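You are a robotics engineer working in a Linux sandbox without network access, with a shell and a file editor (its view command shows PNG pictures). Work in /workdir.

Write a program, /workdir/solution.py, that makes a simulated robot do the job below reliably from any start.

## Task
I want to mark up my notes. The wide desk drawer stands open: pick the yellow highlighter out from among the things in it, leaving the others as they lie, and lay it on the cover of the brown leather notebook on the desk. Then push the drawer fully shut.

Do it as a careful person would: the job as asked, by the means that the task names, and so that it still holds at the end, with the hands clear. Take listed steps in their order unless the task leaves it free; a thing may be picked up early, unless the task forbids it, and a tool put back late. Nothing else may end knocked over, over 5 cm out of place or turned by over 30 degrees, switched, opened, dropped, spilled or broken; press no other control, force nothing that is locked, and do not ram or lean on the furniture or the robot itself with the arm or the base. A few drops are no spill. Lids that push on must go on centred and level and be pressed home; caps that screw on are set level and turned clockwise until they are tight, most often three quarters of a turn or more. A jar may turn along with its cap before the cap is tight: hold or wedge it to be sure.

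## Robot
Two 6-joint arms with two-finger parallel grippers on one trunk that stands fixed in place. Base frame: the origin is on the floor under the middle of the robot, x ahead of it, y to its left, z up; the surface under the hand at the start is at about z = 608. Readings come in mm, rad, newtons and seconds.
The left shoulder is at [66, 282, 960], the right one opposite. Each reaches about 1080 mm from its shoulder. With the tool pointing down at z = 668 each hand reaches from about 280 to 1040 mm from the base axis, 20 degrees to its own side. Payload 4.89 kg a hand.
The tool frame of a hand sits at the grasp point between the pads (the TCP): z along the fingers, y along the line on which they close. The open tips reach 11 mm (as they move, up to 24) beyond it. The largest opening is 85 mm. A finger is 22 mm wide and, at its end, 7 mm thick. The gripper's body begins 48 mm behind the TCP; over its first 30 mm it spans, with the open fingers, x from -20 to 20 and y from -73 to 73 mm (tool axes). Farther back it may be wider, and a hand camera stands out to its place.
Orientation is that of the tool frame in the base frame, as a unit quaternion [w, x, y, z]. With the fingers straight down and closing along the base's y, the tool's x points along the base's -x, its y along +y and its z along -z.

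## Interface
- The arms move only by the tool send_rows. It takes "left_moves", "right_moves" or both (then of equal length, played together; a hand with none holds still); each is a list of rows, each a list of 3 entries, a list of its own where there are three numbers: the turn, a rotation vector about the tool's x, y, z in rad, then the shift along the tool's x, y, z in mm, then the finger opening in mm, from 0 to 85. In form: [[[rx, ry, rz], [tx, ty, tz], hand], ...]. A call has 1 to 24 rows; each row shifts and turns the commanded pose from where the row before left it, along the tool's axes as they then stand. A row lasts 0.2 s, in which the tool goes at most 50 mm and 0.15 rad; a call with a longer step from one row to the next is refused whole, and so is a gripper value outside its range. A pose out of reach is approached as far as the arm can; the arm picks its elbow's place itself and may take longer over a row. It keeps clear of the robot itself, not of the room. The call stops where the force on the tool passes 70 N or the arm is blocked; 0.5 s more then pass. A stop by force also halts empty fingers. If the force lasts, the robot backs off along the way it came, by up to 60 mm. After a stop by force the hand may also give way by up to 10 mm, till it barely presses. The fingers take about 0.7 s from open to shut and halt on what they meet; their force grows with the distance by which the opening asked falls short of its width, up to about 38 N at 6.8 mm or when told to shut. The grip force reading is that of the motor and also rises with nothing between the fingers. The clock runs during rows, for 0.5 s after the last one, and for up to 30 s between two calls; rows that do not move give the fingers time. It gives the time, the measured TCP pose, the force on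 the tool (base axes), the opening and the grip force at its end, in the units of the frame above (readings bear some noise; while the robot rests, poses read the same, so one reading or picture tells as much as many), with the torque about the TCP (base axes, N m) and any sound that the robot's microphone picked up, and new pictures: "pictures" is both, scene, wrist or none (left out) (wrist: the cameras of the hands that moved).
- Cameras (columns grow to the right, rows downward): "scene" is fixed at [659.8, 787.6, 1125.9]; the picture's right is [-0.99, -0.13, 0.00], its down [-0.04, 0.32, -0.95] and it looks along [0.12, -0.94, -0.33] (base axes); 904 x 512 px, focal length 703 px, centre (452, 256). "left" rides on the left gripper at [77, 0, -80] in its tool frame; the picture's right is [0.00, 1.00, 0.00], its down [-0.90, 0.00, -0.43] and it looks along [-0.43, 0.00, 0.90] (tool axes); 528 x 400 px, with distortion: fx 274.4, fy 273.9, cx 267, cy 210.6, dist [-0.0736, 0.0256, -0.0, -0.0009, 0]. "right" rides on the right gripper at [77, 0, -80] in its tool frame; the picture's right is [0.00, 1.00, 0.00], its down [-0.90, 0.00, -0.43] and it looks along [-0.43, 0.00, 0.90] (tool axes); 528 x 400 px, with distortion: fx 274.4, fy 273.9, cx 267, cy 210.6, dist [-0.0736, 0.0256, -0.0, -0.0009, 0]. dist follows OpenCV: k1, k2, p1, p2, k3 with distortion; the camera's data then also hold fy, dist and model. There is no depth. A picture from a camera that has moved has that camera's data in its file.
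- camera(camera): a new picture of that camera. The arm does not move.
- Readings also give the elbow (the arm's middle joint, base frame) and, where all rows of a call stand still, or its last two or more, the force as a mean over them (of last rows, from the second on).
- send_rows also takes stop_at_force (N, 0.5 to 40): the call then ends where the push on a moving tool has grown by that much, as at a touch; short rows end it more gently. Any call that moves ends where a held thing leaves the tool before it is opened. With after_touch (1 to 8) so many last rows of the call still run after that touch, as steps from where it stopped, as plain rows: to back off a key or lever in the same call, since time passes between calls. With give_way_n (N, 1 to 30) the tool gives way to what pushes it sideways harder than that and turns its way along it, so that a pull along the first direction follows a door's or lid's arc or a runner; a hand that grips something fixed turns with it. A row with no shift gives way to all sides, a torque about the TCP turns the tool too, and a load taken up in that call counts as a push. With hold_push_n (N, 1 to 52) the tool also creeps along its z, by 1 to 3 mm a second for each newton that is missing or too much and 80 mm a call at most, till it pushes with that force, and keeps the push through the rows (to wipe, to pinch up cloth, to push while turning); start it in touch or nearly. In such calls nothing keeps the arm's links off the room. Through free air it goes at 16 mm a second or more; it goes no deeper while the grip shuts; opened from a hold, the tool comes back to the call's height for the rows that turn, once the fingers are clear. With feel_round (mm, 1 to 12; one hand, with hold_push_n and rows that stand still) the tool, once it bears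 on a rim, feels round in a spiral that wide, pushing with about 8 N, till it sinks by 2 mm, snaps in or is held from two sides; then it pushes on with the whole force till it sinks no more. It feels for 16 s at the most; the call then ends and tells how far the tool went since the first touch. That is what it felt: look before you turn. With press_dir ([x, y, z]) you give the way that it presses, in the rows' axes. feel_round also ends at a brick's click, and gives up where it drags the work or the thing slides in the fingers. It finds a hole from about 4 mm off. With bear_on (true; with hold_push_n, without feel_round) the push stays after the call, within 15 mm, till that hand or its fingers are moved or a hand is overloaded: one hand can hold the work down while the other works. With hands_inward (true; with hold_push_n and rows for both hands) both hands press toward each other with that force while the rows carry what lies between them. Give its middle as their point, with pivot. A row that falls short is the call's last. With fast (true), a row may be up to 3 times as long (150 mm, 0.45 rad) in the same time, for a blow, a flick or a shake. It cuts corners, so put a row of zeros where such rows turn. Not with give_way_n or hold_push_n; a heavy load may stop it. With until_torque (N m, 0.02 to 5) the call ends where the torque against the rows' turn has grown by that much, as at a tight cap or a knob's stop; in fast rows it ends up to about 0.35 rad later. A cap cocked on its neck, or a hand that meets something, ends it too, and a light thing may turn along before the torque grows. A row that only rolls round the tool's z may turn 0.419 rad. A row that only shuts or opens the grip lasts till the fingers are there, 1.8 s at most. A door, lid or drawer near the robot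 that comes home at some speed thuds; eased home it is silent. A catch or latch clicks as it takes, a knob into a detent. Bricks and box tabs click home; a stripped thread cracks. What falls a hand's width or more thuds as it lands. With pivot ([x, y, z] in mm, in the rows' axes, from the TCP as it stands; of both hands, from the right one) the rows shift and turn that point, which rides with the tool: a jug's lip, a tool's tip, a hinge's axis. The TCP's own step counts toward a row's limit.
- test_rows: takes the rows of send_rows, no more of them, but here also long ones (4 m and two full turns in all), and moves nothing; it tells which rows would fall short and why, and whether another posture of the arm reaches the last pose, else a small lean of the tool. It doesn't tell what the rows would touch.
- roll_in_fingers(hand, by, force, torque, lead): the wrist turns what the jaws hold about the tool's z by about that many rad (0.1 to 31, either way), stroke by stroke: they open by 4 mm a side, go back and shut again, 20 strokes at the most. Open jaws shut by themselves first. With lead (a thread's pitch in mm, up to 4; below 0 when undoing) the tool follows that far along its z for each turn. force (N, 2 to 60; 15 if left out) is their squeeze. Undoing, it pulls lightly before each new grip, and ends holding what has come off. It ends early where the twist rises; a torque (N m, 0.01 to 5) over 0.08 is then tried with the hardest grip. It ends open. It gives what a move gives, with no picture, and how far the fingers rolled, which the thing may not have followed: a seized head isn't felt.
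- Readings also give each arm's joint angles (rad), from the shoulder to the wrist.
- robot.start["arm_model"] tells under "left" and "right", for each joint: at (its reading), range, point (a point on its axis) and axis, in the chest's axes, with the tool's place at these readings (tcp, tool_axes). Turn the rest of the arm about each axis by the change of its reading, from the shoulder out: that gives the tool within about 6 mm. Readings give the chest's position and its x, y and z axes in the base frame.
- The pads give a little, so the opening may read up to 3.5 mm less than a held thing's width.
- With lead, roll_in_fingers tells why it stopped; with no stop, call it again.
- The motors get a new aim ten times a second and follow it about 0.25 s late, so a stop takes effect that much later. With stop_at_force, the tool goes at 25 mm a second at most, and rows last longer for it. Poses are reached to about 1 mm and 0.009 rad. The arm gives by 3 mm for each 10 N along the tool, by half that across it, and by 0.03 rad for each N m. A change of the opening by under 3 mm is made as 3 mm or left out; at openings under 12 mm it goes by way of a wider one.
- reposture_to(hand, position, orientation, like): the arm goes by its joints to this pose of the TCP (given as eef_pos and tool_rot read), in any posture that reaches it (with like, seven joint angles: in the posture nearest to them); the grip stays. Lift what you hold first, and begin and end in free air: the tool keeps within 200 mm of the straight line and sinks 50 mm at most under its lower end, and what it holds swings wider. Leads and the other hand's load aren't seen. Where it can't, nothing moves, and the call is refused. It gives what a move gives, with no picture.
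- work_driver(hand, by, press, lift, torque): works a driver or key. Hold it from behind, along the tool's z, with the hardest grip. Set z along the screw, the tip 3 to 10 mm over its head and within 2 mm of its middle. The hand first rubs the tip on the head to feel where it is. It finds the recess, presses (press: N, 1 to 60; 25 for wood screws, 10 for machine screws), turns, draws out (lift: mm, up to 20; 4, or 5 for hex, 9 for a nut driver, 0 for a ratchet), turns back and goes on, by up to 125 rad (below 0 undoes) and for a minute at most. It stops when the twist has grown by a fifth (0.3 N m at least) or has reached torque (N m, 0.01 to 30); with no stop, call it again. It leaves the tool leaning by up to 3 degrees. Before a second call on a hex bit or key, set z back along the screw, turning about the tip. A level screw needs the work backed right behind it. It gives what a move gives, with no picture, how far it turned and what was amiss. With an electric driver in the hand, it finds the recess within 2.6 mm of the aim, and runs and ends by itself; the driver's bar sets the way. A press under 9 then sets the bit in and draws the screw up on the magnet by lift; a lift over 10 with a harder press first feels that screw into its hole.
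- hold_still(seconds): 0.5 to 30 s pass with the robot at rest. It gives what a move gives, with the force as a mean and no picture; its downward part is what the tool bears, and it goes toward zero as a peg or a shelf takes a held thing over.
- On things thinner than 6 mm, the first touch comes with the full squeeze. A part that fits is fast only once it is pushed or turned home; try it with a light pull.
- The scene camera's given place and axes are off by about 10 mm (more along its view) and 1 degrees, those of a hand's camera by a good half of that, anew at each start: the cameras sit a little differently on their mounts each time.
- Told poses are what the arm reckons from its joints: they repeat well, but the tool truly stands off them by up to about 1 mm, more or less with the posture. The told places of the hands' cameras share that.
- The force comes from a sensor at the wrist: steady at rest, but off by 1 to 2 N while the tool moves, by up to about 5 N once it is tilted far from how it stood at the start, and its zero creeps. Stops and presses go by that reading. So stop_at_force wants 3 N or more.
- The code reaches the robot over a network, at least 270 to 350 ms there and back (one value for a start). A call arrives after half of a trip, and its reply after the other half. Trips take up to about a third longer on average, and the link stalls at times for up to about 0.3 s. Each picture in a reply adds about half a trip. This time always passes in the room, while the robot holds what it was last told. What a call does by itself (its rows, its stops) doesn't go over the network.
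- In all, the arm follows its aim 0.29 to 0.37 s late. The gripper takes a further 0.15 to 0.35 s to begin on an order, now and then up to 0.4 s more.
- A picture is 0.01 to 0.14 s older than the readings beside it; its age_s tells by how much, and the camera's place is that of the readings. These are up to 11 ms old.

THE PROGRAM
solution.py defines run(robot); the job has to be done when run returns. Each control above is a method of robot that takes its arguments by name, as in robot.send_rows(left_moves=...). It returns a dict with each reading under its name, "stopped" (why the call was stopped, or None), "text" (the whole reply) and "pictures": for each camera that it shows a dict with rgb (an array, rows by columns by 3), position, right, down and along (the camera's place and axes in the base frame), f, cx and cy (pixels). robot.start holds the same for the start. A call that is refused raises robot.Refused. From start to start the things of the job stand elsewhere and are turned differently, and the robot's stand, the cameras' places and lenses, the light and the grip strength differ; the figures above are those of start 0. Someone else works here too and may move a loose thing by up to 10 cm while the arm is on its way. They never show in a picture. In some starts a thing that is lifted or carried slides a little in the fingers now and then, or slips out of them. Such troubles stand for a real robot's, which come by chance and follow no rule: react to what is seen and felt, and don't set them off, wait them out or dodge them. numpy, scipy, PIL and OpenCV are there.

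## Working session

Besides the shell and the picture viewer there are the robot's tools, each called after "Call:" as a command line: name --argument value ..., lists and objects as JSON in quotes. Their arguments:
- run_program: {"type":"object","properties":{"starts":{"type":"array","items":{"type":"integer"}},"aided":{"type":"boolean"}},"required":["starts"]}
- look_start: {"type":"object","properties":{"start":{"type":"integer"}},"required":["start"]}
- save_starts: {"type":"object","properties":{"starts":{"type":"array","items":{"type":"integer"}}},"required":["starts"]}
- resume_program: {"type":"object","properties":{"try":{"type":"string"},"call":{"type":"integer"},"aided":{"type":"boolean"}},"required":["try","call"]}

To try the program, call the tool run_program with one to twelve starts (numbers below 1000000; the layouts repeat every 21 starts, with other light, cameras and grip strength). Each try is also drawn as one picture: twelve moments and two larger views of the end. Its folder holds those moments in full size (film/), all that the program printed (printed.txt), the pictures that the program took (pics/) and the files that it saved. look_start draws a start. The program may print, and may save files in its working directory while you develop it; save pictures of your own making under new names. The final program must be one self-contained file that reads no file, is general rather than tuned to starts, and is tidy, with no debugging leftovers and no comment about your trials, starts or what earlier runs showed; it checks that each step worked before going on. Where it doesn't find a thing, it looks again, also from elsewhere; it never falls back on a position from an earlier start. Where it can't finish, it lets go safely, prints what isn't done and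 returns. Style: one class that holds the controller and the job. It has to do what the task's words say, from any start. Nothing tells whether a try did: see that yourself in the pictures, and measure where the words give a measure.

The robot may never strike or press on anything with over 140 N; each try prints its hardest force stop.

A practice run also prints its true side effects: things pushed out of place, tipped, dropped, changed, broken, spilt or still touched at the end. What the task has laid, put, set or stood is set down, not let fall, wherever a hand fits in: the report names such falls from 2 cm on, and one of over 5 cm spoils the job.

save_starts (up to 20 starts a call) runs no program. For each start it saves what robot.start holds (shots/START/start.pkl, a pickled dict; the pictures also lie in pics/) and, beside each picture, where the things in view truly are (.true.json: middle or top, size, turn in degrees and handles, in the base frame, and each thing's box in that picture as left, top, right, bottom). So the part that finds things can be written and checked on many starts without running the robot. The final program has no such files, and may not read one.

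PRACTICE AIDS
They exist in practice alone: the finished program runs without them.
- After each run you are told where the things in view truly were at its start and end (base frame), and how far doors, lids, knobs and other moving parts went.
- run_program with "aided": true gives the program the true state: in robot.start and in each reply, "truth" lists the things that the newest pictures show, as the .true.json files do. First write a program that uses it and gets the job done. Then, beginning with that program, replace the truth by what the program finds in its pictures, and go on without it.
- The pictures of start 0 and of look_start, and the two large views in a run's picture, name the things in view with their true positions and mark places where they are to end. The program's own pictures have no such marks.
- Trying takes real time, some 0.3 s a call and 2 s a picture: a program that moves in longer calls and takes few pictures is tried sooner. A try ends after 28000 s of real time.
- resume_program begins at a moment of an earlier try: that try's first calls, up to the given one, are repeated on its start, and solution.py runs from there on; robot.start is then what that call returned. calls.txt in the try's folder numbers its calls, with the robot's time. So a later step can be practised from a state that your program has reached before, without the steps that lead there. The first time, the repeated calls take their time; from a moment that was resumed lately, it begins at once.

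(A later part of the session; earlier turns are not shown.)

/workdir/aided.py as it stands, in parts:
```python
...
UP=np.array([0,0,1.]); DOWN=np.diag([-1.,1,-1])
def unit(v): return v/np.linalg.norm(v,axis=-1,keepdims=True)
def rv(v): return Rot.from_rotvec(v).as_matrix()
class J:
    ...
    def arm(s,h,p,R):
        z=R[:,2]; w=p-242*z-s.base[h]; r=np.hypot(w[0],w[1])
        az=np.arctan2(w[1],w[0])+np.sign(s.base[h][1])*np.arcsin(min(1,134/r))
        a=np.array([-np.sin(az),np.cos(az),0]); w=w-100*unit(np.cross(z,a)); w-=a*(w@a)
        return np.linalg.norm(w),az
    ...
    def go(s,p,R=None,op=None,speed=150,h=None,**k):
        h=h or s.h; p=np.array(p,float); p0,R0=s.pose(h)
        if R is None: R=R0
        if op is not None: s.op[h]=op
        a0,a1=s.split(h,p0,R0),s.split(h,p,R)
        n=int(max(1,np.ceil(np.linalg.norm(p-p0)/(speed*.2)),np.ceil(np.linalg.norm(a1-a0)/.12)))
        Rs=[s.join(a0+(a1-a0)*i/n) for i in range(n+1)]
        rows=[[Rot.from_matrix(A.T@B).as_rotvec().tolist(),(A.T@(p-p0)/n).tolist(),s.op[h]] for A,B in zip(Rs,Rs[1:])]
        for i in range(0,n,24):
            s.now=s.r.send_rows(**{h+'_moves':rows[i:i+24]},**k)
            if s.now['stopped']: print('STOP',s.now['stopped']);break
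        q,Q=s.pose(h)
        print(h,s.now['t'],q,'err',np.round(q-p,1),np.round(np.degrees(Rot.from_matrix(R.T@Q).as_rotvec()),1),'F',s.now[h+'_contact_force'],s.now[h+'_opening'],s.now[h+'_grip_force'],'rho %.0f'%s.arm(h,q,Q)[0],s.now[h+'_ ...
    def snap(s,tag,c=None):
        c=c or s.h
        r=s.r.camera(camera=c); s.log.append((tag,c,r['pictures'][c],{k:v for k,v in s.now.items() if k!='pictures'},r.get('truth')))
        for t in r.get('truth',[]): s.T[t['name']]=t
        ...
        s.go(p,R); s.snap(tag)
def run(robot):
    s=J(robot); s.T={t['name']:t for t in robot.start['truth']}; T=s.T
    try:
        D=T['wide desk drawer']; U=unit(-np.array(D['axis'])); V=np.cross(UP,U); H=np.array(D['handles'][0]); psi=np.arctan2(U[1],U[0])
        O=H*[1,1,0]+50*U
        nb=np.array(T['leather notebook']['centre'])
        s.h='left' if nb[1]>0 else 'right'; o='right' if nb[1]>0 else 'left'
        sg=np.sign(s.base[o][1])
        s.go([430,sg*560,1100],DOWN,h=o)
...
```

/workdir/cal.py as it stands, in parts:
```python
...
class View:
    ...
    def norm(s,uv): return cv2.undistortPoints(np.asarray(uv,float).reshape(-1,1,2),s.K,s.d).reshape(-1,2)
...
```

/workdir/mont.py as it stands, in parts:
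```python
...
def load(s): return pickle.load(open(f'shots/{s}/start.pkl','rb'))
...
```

Call:
run_program --starts '[4]' --aided true

```text
start 4: the program ran to its end; ended at 107 s after 68 calls; force stops 0; side effects: none; picture: runs/003_start4/film.png
truly, at the start (base frame, mm): highlighter middle [730.0, 0.0, 617.0], turned 9.0 degrees; leather notebook middle [935.0, -59.0, 758.0], turned 98.0 degrees; wide desk drawer middle [751.0, -30.0, 636.0], slid to 260.0 (shut 0.0, open 340.0); wide desk drawer key middle [605.0, -464.0, 685.0], turned to -0.0 degrees (shut 0.0, open 90.0); glue stick middle [683.0, -233.0, 620.0], turned -75.0 degrees; hole punch lever middle [700.0, 102.0, 666.0], turned to -0.0 degrees (shut 0.0, open 16.0); stapler arm middle [731.0, 230.0, 649.0], turned to -0.0 degrees (shut 0.0, open 9.0); index card middle [740.0, -330.0, 609.0], turned -118.0 degrees; marker pen middle [730.0, -167.0, 616.0], turned 93.0 degrees; hole punch middle [710.0, 100.0, 627.0], turned -102.0 degrees; stapler middle [730.0, 230.0, 624.0], turned -9.0 degrees; marker cap middle [779.0, -165.0, 616.0], turned 93.0 degrees; pencil middle [740.0, -110.0, 612.0], turned 8.0 degrees; calculator middle [730.0, 370.0, 618.0], turned -83.0 degrees; marker pen middle [730.0, -53.0, 616.0], turned 86.0 degrees
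truly, at the end (base frame, mm): highlighter middle [887.0, -78.0, 777.0], turned 9.0 degrees; leather notebook middle [935.0, -59.0, 758.0], turned 98.0 degrees; wide desk drawer middle [1011.0, -30.0, 636.0], slid to -0.0 (shut 0.0, open 340.0); notebook cover middle [935.0, -57.0, 767.0], turned to -0.0 degrees (shut 0.0, open 170.0); hole punch lever middle [960.0, 102.0, 666.0], turned to -0.0 degrees (shut 0.0, open 16.0); marker pen middle [990.0, -53.0, 617.0], turned 86.0 degrees; hole punch middle [970.0, 100.0, 627.0], turned -102.0 degrees; pencil middle [1000.0, -110.0, 612.0], turned 8.0 degrees; marker pen middle [990.0, -167.0, 617.0], turned 93.0 degrees; marker cap middle [1039.0, -56.0, 617.0], turned 86.0 degrees; glue stick middle [943.0, -233.0, 621.0], turned -75.0 degrees; marker cap middle [1039.0, -165.0, 617.0], turned 93.0 degrees; stapler arm middle [991.0, 230.0, 649.0], turned to -0.0 degrees (shut 0.0, open 9.0); stapler middle [990.0, 230.0, 624.0], turned -9.0 degrees
truly, parts that move: wide desk drawer slides from 0 (shut) to 340 (open) mm: 260 at the start, -0 to 260 on the way, -0 at the end; wide desk drawer key turns from 0 (shut) to 90 (open) degrees: -0 at the start, -0 to -0 on the way, -0 at the end; hole punch lever turns from 0 (shut) to 16 (open) degrees: -0 at the start, -0 to -0 on the way, -0 at the end; stapler arm turns from 0 (shut) to 9 (open) degrees: -0 at the start, -0 to -0 on the way, -0 at the end; notebook cover turns from 0 (shut) to 170 (open) degrees: -0 at the start, -0 to -0 on the way, -0 at the end; laptop lid turns from 0 (shut) to 110 (open) degrees: -0 at the start, -0 to -0 on the way, -0 at the end
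 ] F [-1.7, 0.7, 0.0] 0.0 31.0 rho 423 2.054 []
STOP stopped in row 23 (right hand): the force on the tool changed by as much as was asked; the commanded pose now lies on the row's line, as far along as the tool got
right 72.6 [564.7 -30.2 692.5] err [-9.3 -0.2 -0.3] [0.  0.2 0. ] F [-2.5, 0.9, -0.6] 0.0 31.1 rho 459 1.95 ["stopped in row 23 (right hand): the force on the tool changed by as much as was asked; the commanded pose now lies on the row's line, as far along as the tool got"]
right 74.7 [604.6 -30.5 692.4] err [-7.4 -0.5 -0.4] [ 0.   0.1 -0.4] F [-23.0, 0.5, -0.4] 0.0 32.5 rho 485 1.873 []
220.1
right 77.6 [660.2 -30.2 692.4] err [ 0.2 -0.2 -0.4] [0.3 0.1 0.1] F [-23.5, -1.5, -0.4] 0.0 33.5 rho 524 1.751 []
164.4
right 80.2 [708.6 -30.4 692.2] err [ 0.6 -0.4 -0.6] [ 0.1  0.3 -0.1] F [-22.6, -2.5, -1.6] 0.0 32.8 rho 558 1.641 []
116.0
right 82.9 [755.4 -30.7 692.3] err [-0.6 -0.7 -0.5] [ 0.2 -0.   0. ] F [-22.5, -3.0, -3.3] 0.0 33.2 rho 594 1.517 []
69.2
right 85.8 [803.9 -30.5 692.3] err [-0.1 -0.5 -0.5] [ 0.1 -0.   0.1] F [-21.8, -5.4, -3.4] 0.0 32.7 rho 632 1.375 []
20.7
right 87.7 [807.1 -30.5 692.4] err [ 0.1 -0.5 -0.4] [ 0.1 -0.1  0.1] F [-23.5, -7.1, -3.0] 0.0 32.9 rho 634 1.365 []
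right 89.0 [810.1 -30.7 692.4] err [ 0.1 -0.7 -0.4] [0.1 0.3 0.2] F [-23.4, -9.4, -5.1] 0.0 33.4 rho 636 1.356 []
right 90.3 [813.4 -29.9 692.5] err [ 0.4  0.1 -0.3] [-0.2 -0.3 -0. ] F [-23.2, -10.9, -0.6] 0.0 33.3 rho 639 1.346 []
right 91.7 [815.8 -30.  692.8] err [-0.2  0.   0. ] [ 0.2  0.2 -0.2] F [-23.6, -9.0, -0.2] 0.0 32.3 rho 641 1.337 []
right 93.0 [818.8 -29.9 692.8] err [-0.2  0.1  0. ] [-0.   0.1  0.2] F [-22.6, -8.8, -0.6] 0.0 33.2 rho 643 1.328 []
right 94.3 [822.1 -29.8 692.7] err [ 0.1  0.2 -0.1] [0.  0.1 0.3] F [-23.4, -9.0, -0.9] 0.0 32.8 rho 646 1.318 []
right 95.7 [824.5 -29.4 692.8] err [-0.5  0.6  0. ] [ 0.2 -0.  -0.1] F [-23.3, -8.9, -0.2] 0.0 32.0 rho 649 1.307 []
right 97.0 [824.5 -29.6 692.9] err [-3.5  0.4  0.1] [-0.2  0.1 -0.4] F [-33.3, -7.9, -0.4] 0.0 32.9 rho 648 1.311 []
right 98.7 [824.6 -29.3 693. ] err [-6.4  0.7  0.2] [ 0.3  0.5 -0. ] F [-53.9, -12.9, -1.0] 0.0 32.5 rho 649 1.306 []
-0.0
right 101.0 [742.5 -29.5 694.3] err [18.5  0.5  1.5] [-1.  -1.6  0.4] F [-1.4, 0.9, -0.7] 0.0 31.3 rho 584 1.552 []
-0.0
right 103.7 [724.  -29.5 862.4] err [-0.   0.5 -0.4] [-0.1 -0.  -0.1] F [-1.5, 0.8, -0.6] 0.0 30.7 rho 532 1.724 []
right 106.1 [806.2 -29.8 898. ] err [0.1 0.2 0. ] [0.3 0.1 0.3] F [-1.0, 0.6, 0.5] 0.0 30.4 rho 684 1.157 []
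```

```bash
cd /workdir; head -27 runs/003_start4/printed.txt | cut -c1-220; cat > sheet.py <<'E'
import pickle,cv2,numpy as np,sys
L=pickle.load(open(sys.argv[1]+'/log.pkl','rb'))
tags=sys.argv[3:]
ims=[]
for i,x in enumerate(L):
    if tags and x[0] not in tags: continue
    im=cv2.resize(x[2]['rgb'],(440,333),interpolation=cv2.INTER_AREA); cv2.putText(im,f'{i} {x[0]}',(5,20),0,.6,(255,255,0),2); ims.append(im)
while len(ims)%4: ims.append(ims[0]*0)
cv2.imwrite(sys.argv[2],np.vstack([np.hstack(ims[i:i+4]) for i in range(0,len(ims),4)])[...,::-1])
E
python3 sheet.py runs/003_start4 m0.png over nb pre0 pre1 pre2 grip lift above set open up p1 shut back end
```

```text
left 3.6 [ 429.9  560.8 1100.1] err [-0.1  0.8  0.1] [0.3 0.  0. ] F [0.3, 0.5, -0.7] 85.2 0.1 rho 470 1.918 []
right 6.8 [ 714.9  -29.6 1050.7] err [-0.1  0.4 -0.3] [ 0.1  0.1 -0. ] F [0.6, 0.1, 0.4] 85.2 0.1 rho 701 1.082 []
right 9.6 [900.6 -62.1 989.4] err [ 0.6 -0.   0.4] [-0.3  0.1  0.1] F [-0.7, 0.4, -0.1] 85.2 0.0 rho 789 0.527 []
right 12.6 [790.8  -1.  814.5] err [ 0.2 -1.  -0.5] [ 0.2 -0.4 -0.1] F [0.1, -0.4, -0.3] 85.2 0.0 rho 775 0.642 []
right 15.3 [738.1  83.7 814.7] err [ 0.2 -0.2 -0.3] [ 0.1  0.2 -0.2] F [0.1, 0.2, -0.8] 85.2 0.0 rho 781 0.595 []
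right 18.2 [6.992e+02 7.000e-01 8.580e+02] err [-0.7  0.7  0.4] [ 0.  -0.   0.1] F [-0.6, 0.5, 0.1] 85.2 0.0 rho 624 1.405 []
right 20.9 [738.2 -83.9 815.1] err [ 0.3 -0.   0.1] [-0.4 -0.1  0.1] F [-0.7, 0.9, 0.5] 85.2 0.0 rho 602 1.489 []
right 24.4 [749.3  -1.2 814.3] err [ 0.5 -1.2 -0.7] [ 0.3  0.3 -0. ] F [0.3, 0.3, 0.4] 85.2 0.2 rho 693 1.117 []
right 28.2 [743.9   3.5 822.1] err [-0.9  1.2  0.1] [-0.1  0.1  0.1] F [0.3, 0.2, 0.1] 27.6 0.0 rho 701 1.079 []
right 31.5 [745.5   2.5 691.4] err [ 0.7  0.2 -0.6] [-0.1  0.1  0.1] F [0.3, 0.2, 0.2] 27.6 0.0 rho 695 1.108 []
right 35.3 [744.8   2.3 638. ] err [-0. -0.  0.] [ 0.  -0.3  0.1] F [0.6, 0.3, 0.5] 27.6 0.1 rho 697 1.1 []
STOP stopped in row 10 (right hand): the force on the tool changed by as much as was asked; the commanded pose now lies on the row's line, as far along as the tool got
right 38.8 [744.7   2.3 631.1] err [-0.1 -0.   5.1] [ 0.  -0.3  0.1] F [0.4, 0.2, 0.9] 27.6 0.1 rho 698 1.096 ["stopped in row 10 (right hand): the force on the tool changed by as much as was asked; the commanded pose no
right 39.9 [744.6   2.4 633.1] err [-0.1  0.1  0. ] [-0.1  0.2  0.1] F [0.0, -0.3, -0.1] 27.6 0.0 rho 699 1.089 []
right 42.2 [744.6   2.4 633.1] err [0. 0. 0.] [-0.1  0.2 -0.4] F [0.2, 0.2, 0.2] 16.8 42.4 rho 699 1.089 []
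right 46.0 [745.    2.1 811.9] err [ 0.2 -0.2 -0.1] [0.4 0.3 0.1] F [0.7, 0.1, -0.6] 16.8 43.0 rho 702 1.079 []
right 49.3 [901.1 -75.7 822.5] err [-1.5  0.2  0.5] [-0.5 -0.4  0.2] F [-0.2, 0.6, 0.1] 16.8 42.6 rho 804 0.363 []
right 51.7 [902.9 -76.1 798.7] err [ 0.3 -0.2  0.7] [0.6 0.2 0.1] F [0.4, 0.7, 2.9] 16.8 42.6 rho 806 0.332 []
STOP stopped in row 10 (right hand): the force on the tool changed by as much as was asked; the commanded pose now lies on the row's line, as far along as the tool got
right 54.6 [902.9 -76.5 793.6] err [ 0.3 -0.6  9.6] [-0.   0.1  0.2] F [-0.3, 0.2, 1.1] 16.8 43.1 rho 805 0.354 ["stopped in row 10 (right hand): the force on the tool changed by as much as was asked; the commanded pose 
right 56.8 [903.  -76.5 793.7] err [0.1 0.  0.1] [-0.   0.1 -0.3] F [-0.6, 0.3, 0.8] 30.4 0.1 rho 805 0.354 []
right 59.5 [901.9 -75.6 851.7] err [-0.7  0.3 -0.3] [ 0.  -0.3  0.2] F [0.5, 0.0, -0.3] 84.8 0.0 rho 810 0.267 []
{'name': 'highlighter', 'centre': [887.0, -78.0, 777.0], 'size': [122.0, 17.0, 17.0], 'yaw': 9.0, 'tilt': 0, 'foot_top_z': [768.0, 785.0]}
right 63.9 [504.5 -30.6 863.5] err [ 0.5 -0.6  0.7] [-0.3 -0.2  0. ] F [-1.3, 1.2, -0.3] 0.0 30.4 rho 374 2.196 []
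right 66.6 [502.6 -30.2 692.3] err [-1.4 -0.2 -0.5] [0.  0.2 0. ] F [-1.7, 0.7, 0.0] 0.0 31.0 rho 423 2.054 []
STOP stopped in row 23 (right hand): the force on the tool changed by as much as was asked; the commanded pose now lies on the row's line, as far along as the tool got
right 72.6 [564.7 -30.2 692.5] err [-9.3 -0.2 -0.3] [0.  0.2 0. ] F [-2.5, 0.9, -0.6] 0.0 31.1 rho 459 1.95 ["stopped in row 23 (right hand): the force on the tool changed by as much as was asked; the commanded pose now 
```

View /workdir/m0.png

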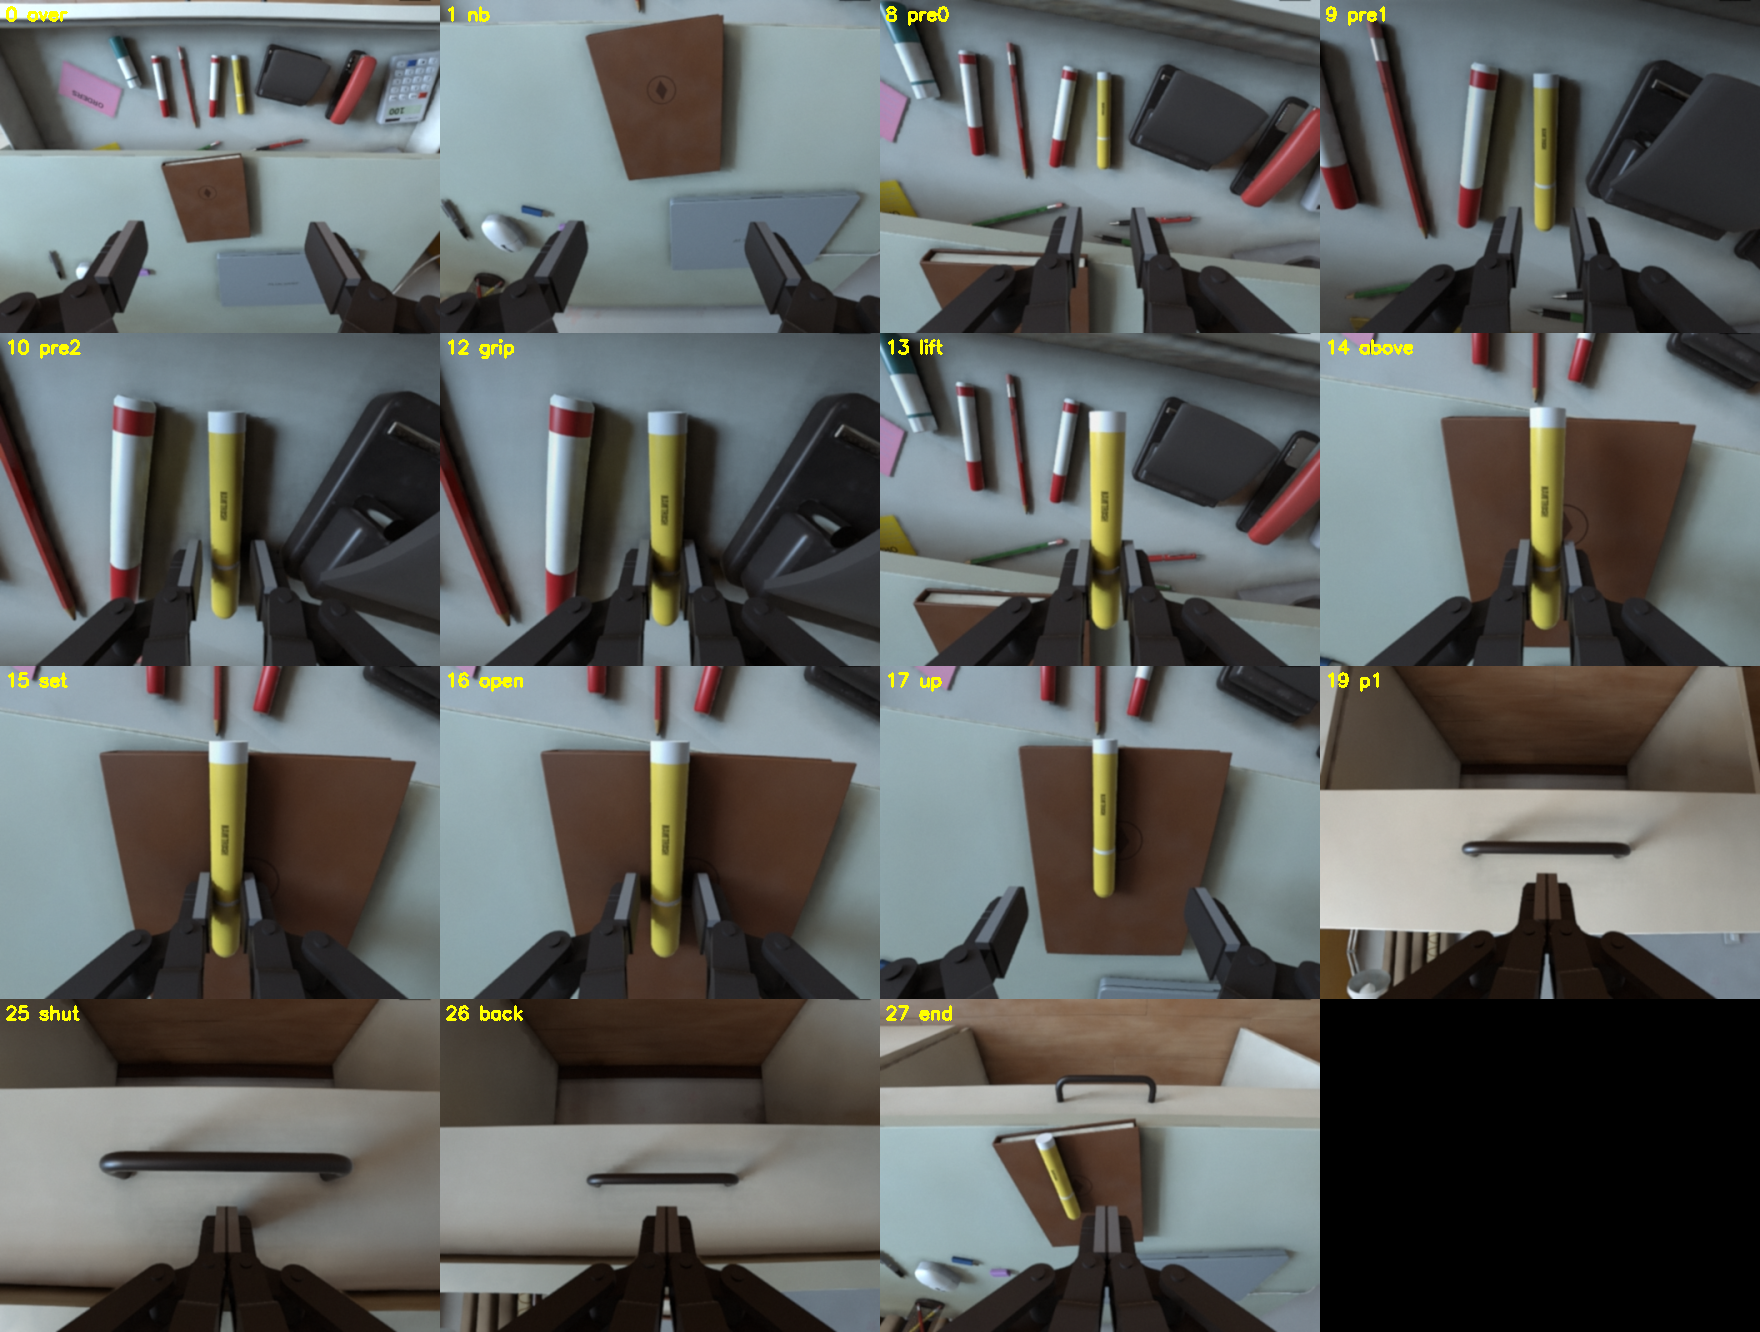

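```bash
cd /workdir; python3 - <<'E'
s=open('aided.py').read()
s=s[:s.index('def run(robot)')]
s=s.replace("        print(h,s.now['t']","        if np.linalg.norm(q-p)>4: print(h,s.now['t']")
s+='''
def view(s,eye,yaw,tag,tilt=0):
    out=unit((eye-s.base[s.h])*[1,1,0]); ax=np.cross(out,UP)
    for t in range(tilt,60,3):
        R=rv(ax*np.radians(t))@rv([0,0,yaw])@DOWN; p=eye-R@[77,0,-80]
        if s.arm(s.h,p,R)[0]<795: break
    p[2]=max(p[2],812)
    s.go(p,R); s.snap(tag)
def run(robot):
    s=J(robot); s.T={t['name']:t for t in robot.start['truth']}; T=s.T
    try:
        D=T['wide desk drawer']; U=unit(-np.array(D['axis'])); V=np.cross(UP,U); H=np.array(D['handles'][0]); psi=np.arctan2(U[1],U[0])
        O=H*[1,1,0]+50*U
        nb=np.array(T['leather notebook']['centre'])
        s.h='left' if nb[1]>0 else 'right'; o='right' if nb[1]>0 else 'left'
        sg=np.sign(s.base[o][1])
        s.go([430,sg*560,1100],DOWN,h=o)
        view(s,O-60*U+1120*UP,psi,'over')
        view(s,nb-130*U+300*UP,psi,'nb')
        pen=np.array(T['highlighter']['centre']); v=(pen-O)@V
        for du,dv,z,yaw,tilt in((-130,0,920,0,20),(-20,0,960,0,0),(10,80,900,-35,0),(90,45,900,0,0),(90,-45,900,0,0),(10,-80,900,35,0),(45,0,890,0,0)):
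            view(s,O+du*U+(v+dv)*V+z*UP,psi+np.radians(yaw),'close',tilt)
    finally:
        pickle.dump(s.log,open('log.pkl','wb'))
'''
open('solution.py','w').write(s); open('survey.py','w').write(s)
E
```

```text
(no output)
```

Call:
run_program --starts '[0,1,3,5,6,8,9,11]' --aided true

```text
start 0: the program ran to its end; ended at 31 s after 19 calls; force stops 0; side effects: none; picture: runs/004_start0/film.png
truly, at the start (base frame, mm): highlighter middle [830.0, 0.0, 617.0], turned 9.0 degrees; leather notebook middle [1018.0, 134.0, 758.0], turned -100.0 degrees; wide desk drawer middle [851.0, -30.0, 636.0], slid to 260.0 (shut 0.0, open 340.0); stapler arm middle [831.0, 230.0, 649.0], turned to -0.0 degrees (shut 0.0, open 9.0); hole punch lever middle [800.0, 102.0, 666.0], turned to -0.0 degrees (shut 0.0, open 16.0); calculator middle [830.0, 370.0, 618.0], turned -83.0 degrees; stapler middle [830.0, 230.0, 624.0], turned -9.0 degrees; wide desk drawer key middle [705.0, -464.0, 685.0], turned to -0.0 degrees (shut 0.0, open 90.0); glue stick middle [783.0, -233.0, 620.0], turned -75.0 degrees; notebook cover middle [1018.0, 132.0, 767.0], turned to -0.0 degrees (shut 0.0, open 170.0)
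truly, at the end (base frame, mm): highlighter middle [830.0, 0.0, 617.0], turned 9.0 degrees; leather notebook middle [1018.0, 134.0, 758.0], turned -100.0 degrees; wide desk drawer middle [851.0, -30.0, 636.0], slid to 260.0 (shut 0.0, open 340.0); hole punch lever middle [800.0, 102.0, 666.0], turned to -0.0 degrees (shut 0.0, open 16.0); marker pen middle [830.0, -53.0, 616.0], turned 86.0 degrees; marker cap middle [879.0, -56.0, 616.0], turned 86.0 degrees; hole punch middle [810.0, 100.0, 627.0], turned -102.0 degrees; pencil middle [840.0, -110.0, 612.0], turned 8.0 degrees; notebook cover middle [1018.0, 132.0, 767.0], turned to -0.0 degrees (shut 0.0, open 170.0); marker pen middle [830.0, -167.0, 616.0], turned 93.0 degrees; marker cap middle [879.0, -165.0, 616.0], turned 93.0 degrees; pen middle [970.0, 100.0, 613.0], turned -76.0 degrees; stapler arm middle [831.0, 230.0, 649.0], turned to -0.0 degrees (shut 0.0, open 9.0); pencil middle [1000.0, -120.0, 612.0], turned -65.0 degrees; pen middle [1020.0, 80.0, 613.0], turned -95.0 degrees; stapler middle [830.0, 230.0, 624.0], turned -9.0 degrees
truly, parts that move: wide desk drawer slides from 0 (shut) to 340 (open) mm: 260 at the start, 260 to 260 on the way, 260 at the end; stapler arm turns from 0 (shut) to 9 (open) degrees: -0 at the start, -0 to -0 on the way, -0 at the end; hole punch lever turns from 0 (shut) to 16 (open) degrees: -0 at the start, -0 to -0 on the way, -0 at the end; wide desk drawer key turns from 0 (shut) to 90 (open) degrees: -0 at the start, -0 to -0 on the way, -0 at the end; notebook cover turns from 0 (shut) to 170 (open) degrees: -0 at the start, -0 to -0 on the way, -0 at the end; laptop lid turns from 0 (shut) to 110 (open) degrees: -0 at the start, -0 to -0 on the way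, -0 at the end

start 1: the program ran to its end; ended at 33 s after 19 calls; force stops 0; side effects: none; picture: runs/004_start1/film.png
truly, at the start (base frame, mm): highlighter middle [587.0, -516.0, 617.0], turned -36.0 degrees; leather notebook middle [674.0, -722.0, 758.0], turned -67.0 degrees; wide desk drawer middle [581.0, -552.0, 636.0], slid to 260.0 (shut 0.0, open 340.0); notebook cover middle [674.0, -724.0, 767.0], turned to -0.0 degrees (shut 0.0, open 170.0); glue stick middle [389.0, -647.0, 620.0], turned -120.0 degrees; marker pen middle [469.0, -634.0, 616.0], turned 48.0 degrees; pencil middle [516.0, -601.0, 612.0], turned -37.0 degrees; marker cap middle [505.0, -667.0, 616.0], turned 48.0 degrees; marker pen middle [550.0, -554.0, 616.0], turned 41.0 degrees; wide desk drawer key middle [171.0, -756.0, 685.0], turned to -0.0 degrees (shut 0.0, open 90.0); marker cap middle [582.0, -590.0, 616.0], turned 41.0 degrees; index card middle [361.0, -757.0, 609.0], turned -163.0 degrees; hole punch lever middle [638.0, -423.0, 666.0], turned to -0.0 degrees (shut 0.0, open 16.0)
truly, at the end (base frame, mm): highlighter middle [587.0, -516.0, 617.0], turned -36.0 degrees; leather notebook middle [674.0, -722.0, 758.0], turned -67.0 degrees; wide desk drawer middle [581.0, -552.0, 636.0], slid to 260.0 (shut 0.0, open 340.0); hole punch lever middle [638.0, -423.0, 666.0], turned to -0.0 degrees (shut 0.0, open 16.0); marker pen middle [550.0, -554.0, 616.0], turned 41.0 degrees; marker cap middle [582.0, -590.0, 616.0], turned 41.0 degrees; hole punch middle [644.0, -431.0, 627.0], turned -147.0 degrees; pencil middle [516.0, -601.0, 612.0], turned -37.0 degrees; notebook cover middle [674.0, -724.0, 767.0], turned to -0.0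 degrees (shut 0.0, open 170.0); marker pen middle [469.0, -634.0, 616.0], turned 48.0 degrees; marker cap middle [505.0, -667.0, 616.0], turned 48.0 degrees; pen middle [757.0, -544.0, 613.0], turned -121.0 degrees; stapler arm middle [750.0, -355.0, 649.0], turned to -0.0 degrees (shut 0.0, open 9.0); pencil middle [622.0, -721.0, 612.0], turned -110.0 degrees; pen middle [778.0, -594.0, 613.0], turned -140.0 degrees; stapler middle [750.0, -353.0, 624.0], turned -54.0 degrees
truly, parts that move: wide desk drawer slides from 0 (shut) to 340 (open) mm: 260 at the start, 260 to 260 on the way, 260 at the end; notebook cover turns from 0 (shut) to 170 (open) degrees: -0 at the start, -0 to -0 on the way, -0 at the end; wide desk drawer key turns from 0 (shut) to 90 (open) degrees: -0 at the start, -0 to -0 on the way, -0 at the end; hole punch lever turns from 0 (shut) to 16 (open) degrees: -0 at the start, -0 to -0 on the way, -0 at the end; stapler arm turns from 0 (shut) to 9 (open) degrees: -0 at the start, -0 to -0 on the way, -0 at the end

start 3: the program ran to its end; ended at 32 s after 19 calls; force stops 0; side effects: none; picture: runs/004_start3/film.png
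truly, at the start (base frame, mm): highlighter middle [532.0, 601.0, 616.0], turned -47.0 degrees; leather notebook middle [746.0, 602.0, 758.0], turned 61.0 degrees; wide desk drawer middle [587.0, 475.0, 636.0], slid to 260.0 (shut 0.0, open 340.0); wide desk drawer key middle [792.0, 65.0, 685.0], turned to -0.0 degrees (shut 0.0, open 90.0); hole punch lever middle [458.0, 532.0, 666.0], turned to -0.0 degrees (shut 0.0, open 16.0); notebook cover middle [747.0, 603.0, 767.0], turned to -0.0 degrees (shut 0.0, open 170.0); stapler arm middle [390.0, 644.0, 649.0], turned to -0.0 degrees (shut 0.0, open 9.0); hole punch middle [466.0, 538.0, 627.0], turned -57.0 degrees; glue stick middle [683.0, 284.0, 620.0], turned -30.0 degrees; stapler middle [389.0, 644.0, 624.0], turned 36.0 degrees; pen middle [580.0, 651.0, 613.0], turned -31.0 degrees; marker pen middle [589.0, 444.0, 616.0], turned 131.0 degrees; marker cap middle [625.0, 476.0, 616.0], turned 131.0 degrees
truly, at the end (base frame, mm): highlighter middle [532.0, 601.0, 616.0], turned -47.0 degrees; leather notebook middle [746.0, 602.0, 758.0], turned 61.0 degrees; wide desk drawer middle [587.0, 475.0, 636.0], slid to 260.0 (shut 0.0, open 340.0); hole punch lever middle [458.0, 532.0, 666.0], turned to -0.0 degrees (shut 0.0, open 16.0); hole punch middle [466.0, 538.0, 627.0], turned -57.0 degrees; stapler arm middle [390.0, 644.0, 649.0], turned to -0.0 degrees (shut 0.0, open 9.0); stapler middle [389.0, 644.0, 624.0], turned 36.0 degrees; pen middle [580.0, 651.0, 613.0], turned -31.0 degrees; marker pen middle [589.0, 444.0, 616.0], turned 131.0 degrees; marker cap middle [625.0, 476.0, 616.0], turned 131.0 degrees; notebook cover middle [747.0, 603.0, 767.0], turned to -0.0 degrees (shut 0.0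, open 170.0); pen middle [629.0, 672.0, 613.0], turned -50.0 degrees; pencil middle [636.0, 410.0, 612.0], turned 53.0 degrees; marker pen middle [670.0, 363.0, 616.0], turned 138.0 degrees; marker cap middle [702.0, 399.0, 616.0], turned 138.0 degrees; calculator middle [290.0, 743.0, 618.0], turned -38.0 degrees
truly, parts that move: wide desk drawer slides from 0 (shut) to 340 (open) mm: 260 at the start, 260 to 260 on the way, 260 at the end; wide desk drawer key turns from 0 (shut) to 90 (open) degrees: -0 at the start, -0 to -0 on the way, -0 at the end; hole punch lever turns from 0 (shut) to 16 (open) degrees: -0 at the start, -0 to -0 on the way, -0 at the end; notebook cover turns from 0 (shut) to 170 (open) degrees: -0 at the start, -0 to -0 on the way, -0 at the end; stapler arm turns from 0 (shut) to 9 (open) degrees: -0 at the start, -0 to -0 on the way, -0 at the end
left 15.4 [386.7 424.9 860.2] err [4.  2.2 0.6] [-0.1 -0.1 -0.1] F [0.4, -1.0, -0.3] 85.1 0.1 rho 151 2.779 []

start 5: the program ran to its end; ended at 28 s after 19 calls; force stops 0; side effects: none; picture: runs/004_start5/film.png
truly, at the start (base frame, mm): highlighter middle [784.0, -2.0, 616.0], turned 1.0 degrees; leather notebook middle [938.0, 24.0, 758.0], turned -70.0 degrees; wide desk drawer middle [751.0, -30.0, 636.0], slid to 260.0 (shut 0.0, open 340.0); wide desk drawer key middle [605.0, -464.0, 685.0], turned to -0.0 degrees (shut 0.0, open 90.0); stapler arm middle [731.0, 230.0, 649.0], turned to -0.0 degrees (shut 0.0, open 9.0); hole punch lever middle [700.0, 102.0, 666.0], turned to -0.0 degrees (shut 0.0, open 16.0); glue stick middle [683.0, -233.0, 620.0], turned -75.0 degrees; index card middle [740.0, -330.0, 609.0], turned -118.0 degrees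; stapler middle [730.0, 230.0, 624.0], turned -9.0 degrees; marker pen middle [730.0, -167.0, 616.0], turned 93.0 degrees; hole punch middle [710.0, 100.0, 627.0], turned -102.0 degrees; calculator middle [730.0, 370.0, 618.0], turned -83.0 degrees; marker cap middle [779.0, -165.0, 616.0], turned 93.0 degrees; pencil middle [740.0, -110.0, 612.0], turned 8.0 degrees
truly, at the end (base frame, mm): highlighter middle [784.0, -2.0, 616.0], turned 1.0 degrees; leather notebook middle [938.0, 24.0, 758.0], turned -70.0 degrees; wide desk drawer middle [751.0, -30.0, 636.0], slid to 260.0 (shut 0.0, open 340.0); hole punch lever middle [700.0, 102.0, 666.0], turned to -0.0 degrees (shut 0.0, open 16.0); marker pen middle [730.0, -53.0, 616.0], turned 86.0 degrees; marker cap middle [779.0, -56.0, 616.0], turned 86.0 degrees; notebook cover middle [938.0, 22.0, 767.0], turned to -0.0 degrees (shut 0.0, open 170.0); hole punch middle [710.0, 100.0, 627.0], turned -102.0 degrees; pencil middle [740.0, -110.0, 612.0], turned 8.0 degrees; marker pen middle [730.0, -167.0, 616.0], turned 93.0 degrees; marker cap middle [779.0, -165.0, 616.0], turned 93.0 degrees; pen middle [870.0, 100.0, 613.0], turned -76.0 degrees; stapler arm middle [731.0, 230.0, 649.0], turned to -0.0 degrees (shut 0.0, open 9.0); pencil middle [900.0, -120.0, 612.0], turned -65.0 degrees; pen middle [920.0, 80.0, 613.0], turned -95.0 degrees; stapler middle [730.0, 230.0, 624.0], turned -9.0 degrees
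truly, parts that move: wide desk drawer slides from 0 (shut) to 340 (open) mm: 260 at the start, 260 to 260 on the way, 260 at the end; wide desk drawer key turns from 0 (shut) to 90 (open) degrees: -0 at the start, -0 to -0 on the way, -0 at the end; stapler arm turns from 0 (shut) to 9 (open) degrees: -0 at the start, -0 to -0 on the way, -0 at the end; hole punch lever turns from 0 (shut) to 16 (open) degrees: -0 at the start, -0 to -0 on the way, -0 at the end; notebook cover turns from 0 (shut) to 170 (open) degrees: -0 at the start, -0 to -0 on the way, -0 at the end; laptop lid turns from 0 (shut) to 110 (open) degrees: -0 at the start, -0 to -0 on the way, -0 at the end

start 6: the program ran to its end; ended at 30 s after 19 calls; force stops 0; side effects: none; picture: runs/004_start6/film.png
truly, at the start (base frame, mm): highlighter middle [730.0, 0.0, 617.0], turned 9.0 degrees; leather notebook middle [925.0, -75.0, 758.0], turned 154.0 degrees; wide desk drawer middle [751.0, -30.0, 636.0], slid to 260.0 (shut 0.0, open 340.0); wide desk drawer key middle [605.0, -464.0, 685.0], turned to -0.0 degrees (shut 0.0, open 90.0); glue stick middle [683.0, -233.0, 620.0], turned -75.0 degrees; hole punch lever middle [700.0, 102.0, 666.0], turned to -0.0 degrees (shut 0.0, open 16.0); index card middle [740.0, -330.0, 609.0], turned -118.0 degrees; marker pen middle [730.0, -167.0, 616.0], turned 93.0 degrees; stapler arm middle [731.0, 230.0, 649.0], turned to -0.0 degrees (shut 0.0, open 9.0)
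truly, at the end (base frame, mm): highlighter middle [730.0, 0.0, 617.0], turned 9.0 degrees; leather notebook middle [925.0, -75.0, 758.0], turned 154.0 degrees; wide desk drawer middle [751.0, -30.0, 636.0], slid to 260.0 (shut 0.0, open 340.0); hole punch lever middle [700.0, 102.0, 666.0], turned to -0.0 degrees (shut 0.0, open 16.0); marker pen middle [730.0, -53.0, 616.0], turned 86.0 degrees; marker cap middle [779.0, -56.0, 616.0], turned 86.0 degrees; notebook cover middle [923.0, -74.0, 767.0], turned to -0.0 degrees (shut 0.0, open 170.0); hole punch middle [710.0, 100.0, 627.0], turned -102.0 degrees; pencil middle [740.0, -110.0, 612.0], turned 8.0 degrees; marker pen middle [730.0, -167.0, 616.0], turned 93.0 degrees; marker cap middle [779.0, -165.0, 616.0], turned 93.0 degrees; pen middle [870.0, 100.0, 613.0], turned -76.0 degrees; stapler arm middle [731.0, 230.0, 649.0], turned to -0.0 degrees (shut 0.0, open 9.0); pencil middle [900.0, -120.0, 612.0], turned -65.0 degrees; pen middle [920.0, 80.0, 613.0], turned -95.0 degrees; stapler middle [730.0, 230.0, 624.0], turned -9.0 degrees
truly, parts that move: wide desk drawer slides from 0 (shut) to 340 (open) mm: 260 at the start, 260 to 260 on the way, 260 at the end; wide desk drawer key turns from 0 (shut) to 90 (open) degrees: -0 at the start, -0 to -0 on the way, -0 at the end; hole punch lever turns from 0 (shut) to 16 (open) degrees: -0 at the start, -0 to -0 on the way, -0 at the end; stapler arm turns from 0 (shut) to 9 (open) degrees: -0 at the start, -0 to -0 on the way, -0 at the end; notebook cover turns from 0 (shut) to 170 (open) degrees: -0 at the start, -0 to -0 on the way, -0 at the end

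start 8: the program ran to its end; ended at 30 s after 19 calls; force stops 0; side effects: none; picture: runs/004_start8/film.png
truly, at the start (base frame, mm): highlighter middle [688.0, 48.0, 616.0], turned 2.0 degrees; leather notebook middle [943.0, 80.0, 758.0], turned 108.0 degrees; wide desk drawer middle [751.0, 20.0, 636.0], slid to 260.0 (shut 0.0, open 340.0); stapler arm middle [731.0, 280.0, 649.0], turned to -0.0 degrees (shut 0.0, open 9.0); wide desk drawer key middle [605.0, -414.0, 685.0], turned to -0.0 degrees (shut 0.0, open 90.0); hole punch lever middle [700.0, 152.0, 666.0], turned to -0.0 degrees (shut 0.0, open 16.0); stapler middle [730.0, 280.0, 624.0], turned -9.0 degrees; calculator middle [730.0, 420.0, 618.0], turned -83.0 degrees; hole punch middle [710.0, 150.0, 627.0], turned -102.0 degrees; glue stick middle [683.0, -183.0, 620.0], turned -75.0 degrees; index card middle [740.0, -280.0, 609.0], turned -118.0 degrees
truly, at the end (base frame, mm): highlighter middle [688.0, 48.0, 616.0], turned 2.0 degrees; leather notebook middle [943.0, 80.0, 758.0], turned 108.0 degrees; wide desk drawer middle [751.0, 20.0, 636.0], slid to 260.0 (shut 0.0, open 340.0); hole punch lever middle [700.0, 152.0, 666.0], turned to -0.0 degrees (shut 0.0, open 16.0); marker pen middle [730.0, -3.0, 616.0], turned 86.0 degrees; marker cap middle [779.0, -6.0, 616.0], turned 86.0 degrees; hole punch middle [710.0, 150.0, 627.0], turned -102.0 degrees; notebook cover middle [943.0, 82.0, 767.0], turned to -0.0 degrees (shut 0.0, open 170.0); pencil middle [740.0, -60.0, 612.0], turned 8.0 degrees; marker pen middle [730.0, -117.0, 616.0], turned 93.0 degrees; marker cap middle [779.0, -115.0, 616.0], turned 93.0 degrees; pen middle [870.0, 150.0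, 613.0], turned -76.0 degrees; stapler arm middle [731.0, 280.0, 649.0], turned to -0.0 degrees (shut 0.0, open 9.0); pencil middle [900.0, -70.0, 612.0], turned -65.0 degrees; pen middle [920.0, 130.0, 613.0], turned -95.0 degrees; stapler middle [730.0, 280.0, 624.0], turned -9.0 degrees
truly, parts that move: wide desk drawer slides from 0 (shut) to 340 (open) mm: 260 at the start, 260 to 260 on the way, 260 at the end; stapler arm turns from 0 (shut) to 9 (open) degrees: -0 at the start, -0 to -0 on the way, -0 at the end; wide desk drawer key turns from 0 (shut) to 90 (open) degrees: -0 at the start, -0 to -0 on the way, -0 at the end; hole punch lever turns from 0 (shut) to 16 (open) degrees: -0 at the start, -0 to -0 on the way, -0 at the end; notebook cover turns from 0 (shut) to 170 (open) degrees: -0 at the start, -0 to -0 on the way, -0 at the end; laptop lid turns from 0 (shut) to 110 (open) degrees: -0 at the start, -0 to -0 on the way, -0 at the end

start 9: the program ran to its end; ended at 32 s after 19 calls; force stops 0; side effects: none; picture: runs/004_start9/film.png
truly, at the start (base frame, mm): highlighter middle [883.0, -3.0, 616.0], turned -178.0 degrees; leather notebook middle [1040.0, 193.0, 758.0], turned -49.0 degrees; wide desk drawer middle [851.0, -30.0, 636.0], slid to 260.0 (shut 0.0, open 340.0); wide desk drawer key middle [705.0, -464.0, 685.0], turned to -0.0 degrees (shut 0.0, open 90.0); stapler arm middle [831.0, 230.0, 649.0], turned to -0.0 degrees (shut 0.0, open 9.0); glue stick middle [783.0, -233.0, 620.0], turned -75.0 degrees; calculator middle [830.0, 370.0, 618.0], turned -83.0 degrees; hole punch lever middle [800.0, 102.0, 666.0], turned to -0.0 degrees (shut 0.0, open 16.0); stapler middle [830.0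, 230.0, 624.0], turned -9.0 degrees; marker pen middle [830.0, -167.0, 616.0], turned 93.0 degrees
truly, at the end (base frame, mm): highlighter middle [883.0, -3.0, 616.0], turned -178.0 degrees; leather notebook middle [1040.0, 193.0, 758.0], turned -49.0 degrees; wide desk drawer middle [851.0, -30.0, 636.0], slid to 260.0 (shut 0.0, open 340.0); hole punch lever middle [800.0, 102.0, 666.0], turned to -0.0 degrees (shut 0.0, open 16.0); marker pen middle [830.0, -53.0, 616.0], turned 86.0 degrees; marker cap middle [879.0, -56.0, 616.0], turned 86.0 degrees; hole punch middle [810.0, 100.0, 627.0], turned -102.0 degrees; pencil middle [840.0, -110.0, 612.0], turned 8.0 degrees; marker pen middle [830.0, -167.0, 616.0], turned 93.0 degrees; marker cap middle [879.0, -165.0, 616.0], turned 93.0 degrees; pen middle [970.0, 100.0, 613.0], turned -76.0 degrees; stapler arm middle [831.0, 230.0, 649.0], turned to -0.0 degrees (shut 0.0, open 9.0); pencil middle [1000.0, -120.0, 612.0], turned -65.0 degrees; pen middle [1020.0, 80.0, 613.0], turned -95.0 degrees; notebook cover middle [1042.0, 191.0, 767.0], turned to -0.0 degrees (shut 0.0, open 170.0); stapler middle [830.0, 230.0, 624.0], turned -9.0 degrees
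truly, parts that move: wide desk drawer slides from 0 (shut) to 340 (open) mm: 260 at the start, 260 to 260 on the way, 260 at the end; wide desk drawer key turns from 0 (shut) to 90 (open) degrees: -0 at the start, -0 to -0 on the way, -0 at the end; stapler arm turns from 0 (shut) to 9 (open) degrees: -0 at the start, -0 to -0 on the way, -0 at the end; hole punch lever turns from 0 (shut) to 16 (open) degrees: -0 at the start, -0 to -0 on the way, -0 at the end; notebook cover turns from 0 (shut) to 170 (open) degrees: -0 at the start, -0 to -0 on the way, -0 at the end; laptop lid turns from 0 (shut) to 110 (open) degrees: -0 at the start, -0 to -0 on the way, -0 at the end

start 11: the program ran to its end; ended at 31 s after 19 calls; force stops 0; side effects: none; picture: runs/004_start11/film.png
truly, at the start (base frame, mm): highlighter middle [516.0, 516.0, 617.0], turned 54.0 degrees; leather notebook middle [761.0, 520.0, 758.0], turned 36.0 degrees; wide desk drawer middle [552.0, 510.0, 636.0], slid to 260.0 (shut 0.0, open 340.0); wide desk drawer key middle [756.0, 100.0, 685.0], turned to -0.0 degrees (shut 0.0, open 90.0); hole punch lever middle [423.0, 567.0, 666.0], turned to -0.0 degrees (shut 0.0, open 16.0); stapler arm middle [355.0, 680.0, 649.0], turned to -0.0 degrees (shut 0.0, open 9.0); hole punch middle [431.0, 573.0, 627.0], turned -57.0 degrees; stapler middle [354.0, 679.0, 624.0], turned 36.0 degrees; marker pen middle [554.0, 479.0, 616.0], turned 131.0 degrees; marker cap middle [590.0, 511.0, 616.0], turned 131.0 degrees; notebook cover middle [763.0, 521.0, 767.0], turned to -0.0 degrees (shut 0.0, open 170.0); glue stick middle [648.0, 319.0, 620.0], turned -30.0 degrees; pen middle [544.0, 686.0, 613.0], turned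 -31.0 degrees
truly, at the end (base frame, mm): highlighter middle [516.0, 516.0, 617.0], turned 54.0 degrees; leather notebook middle [761.0, 520.0, 758.0], turned 36.0 degrees; wide desk drawer middle [552.0, 510.0, 636.0], slid to 260.0 (shut 0.0, open 340.0); hole punch lever middle [423.0, 567.0, 666.0], turned to -0.0 degrees (shut 0.0, open 16.0); marker pen middle [554.0, 479.0, 616.0], turned 131.0 degrees; marker cap middle [590.0, 511.0, 616.0], turned 131.0 degrees; hole punch middle [431.0, 573.0, 627.0], turned -57.0 degrees; pencil middle [601.0, 445.0, 612.0], turned 53.0 degrees; notebook cover middle [763.0, 521.0, 767.0], turned to -0.0 degrees (shut 0.0, open 170.0); marker pen middle [635.0, 398.0, 616.0], turned 138.0 degrees; marker cap middle [667.0, 434.0, 616.0], turned 138.0 degrees; pen middle [544.0, 686.0, 613.0], turned -31.0 degrees; stapler arm middle [355.0, 680.0, 649.0], turned to -0.0 degrees (shut 0.0, open 9.0); pencil middle [721.0, 552.0, 612.0], turned -20.0 degrees; pen middle [594.0, 707.0, 613.0], turned -50.0 degrees; stapler middle [354.0, 679.0, 624.0], turned 36.0 degrees
truly, parts that move: wide desk drawer slides from 0 (shut) to 340 (open) mm: 260 at the start, 260 to 260 on the way, 260 at the end; wide desk drawer key turns from 0 (shut) to 90 (open) degrees: -0 at the start, -0 to -0 on the way, -0 at the end; hole punch lever turns from 0 (shut) to 16 (open) degrees: -0 at the start, -0 to -0 on the way, -0 at the end; stapler arm turns from 0 (shut) to 9 (open) degrees: -0 at the start, -0 to -0 on the way, -0 at the end; notebook cover turns from 0 (shut) to 170 (open) degrees: -0 at the start, -0 to -0 on the way, -0 at the end
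```

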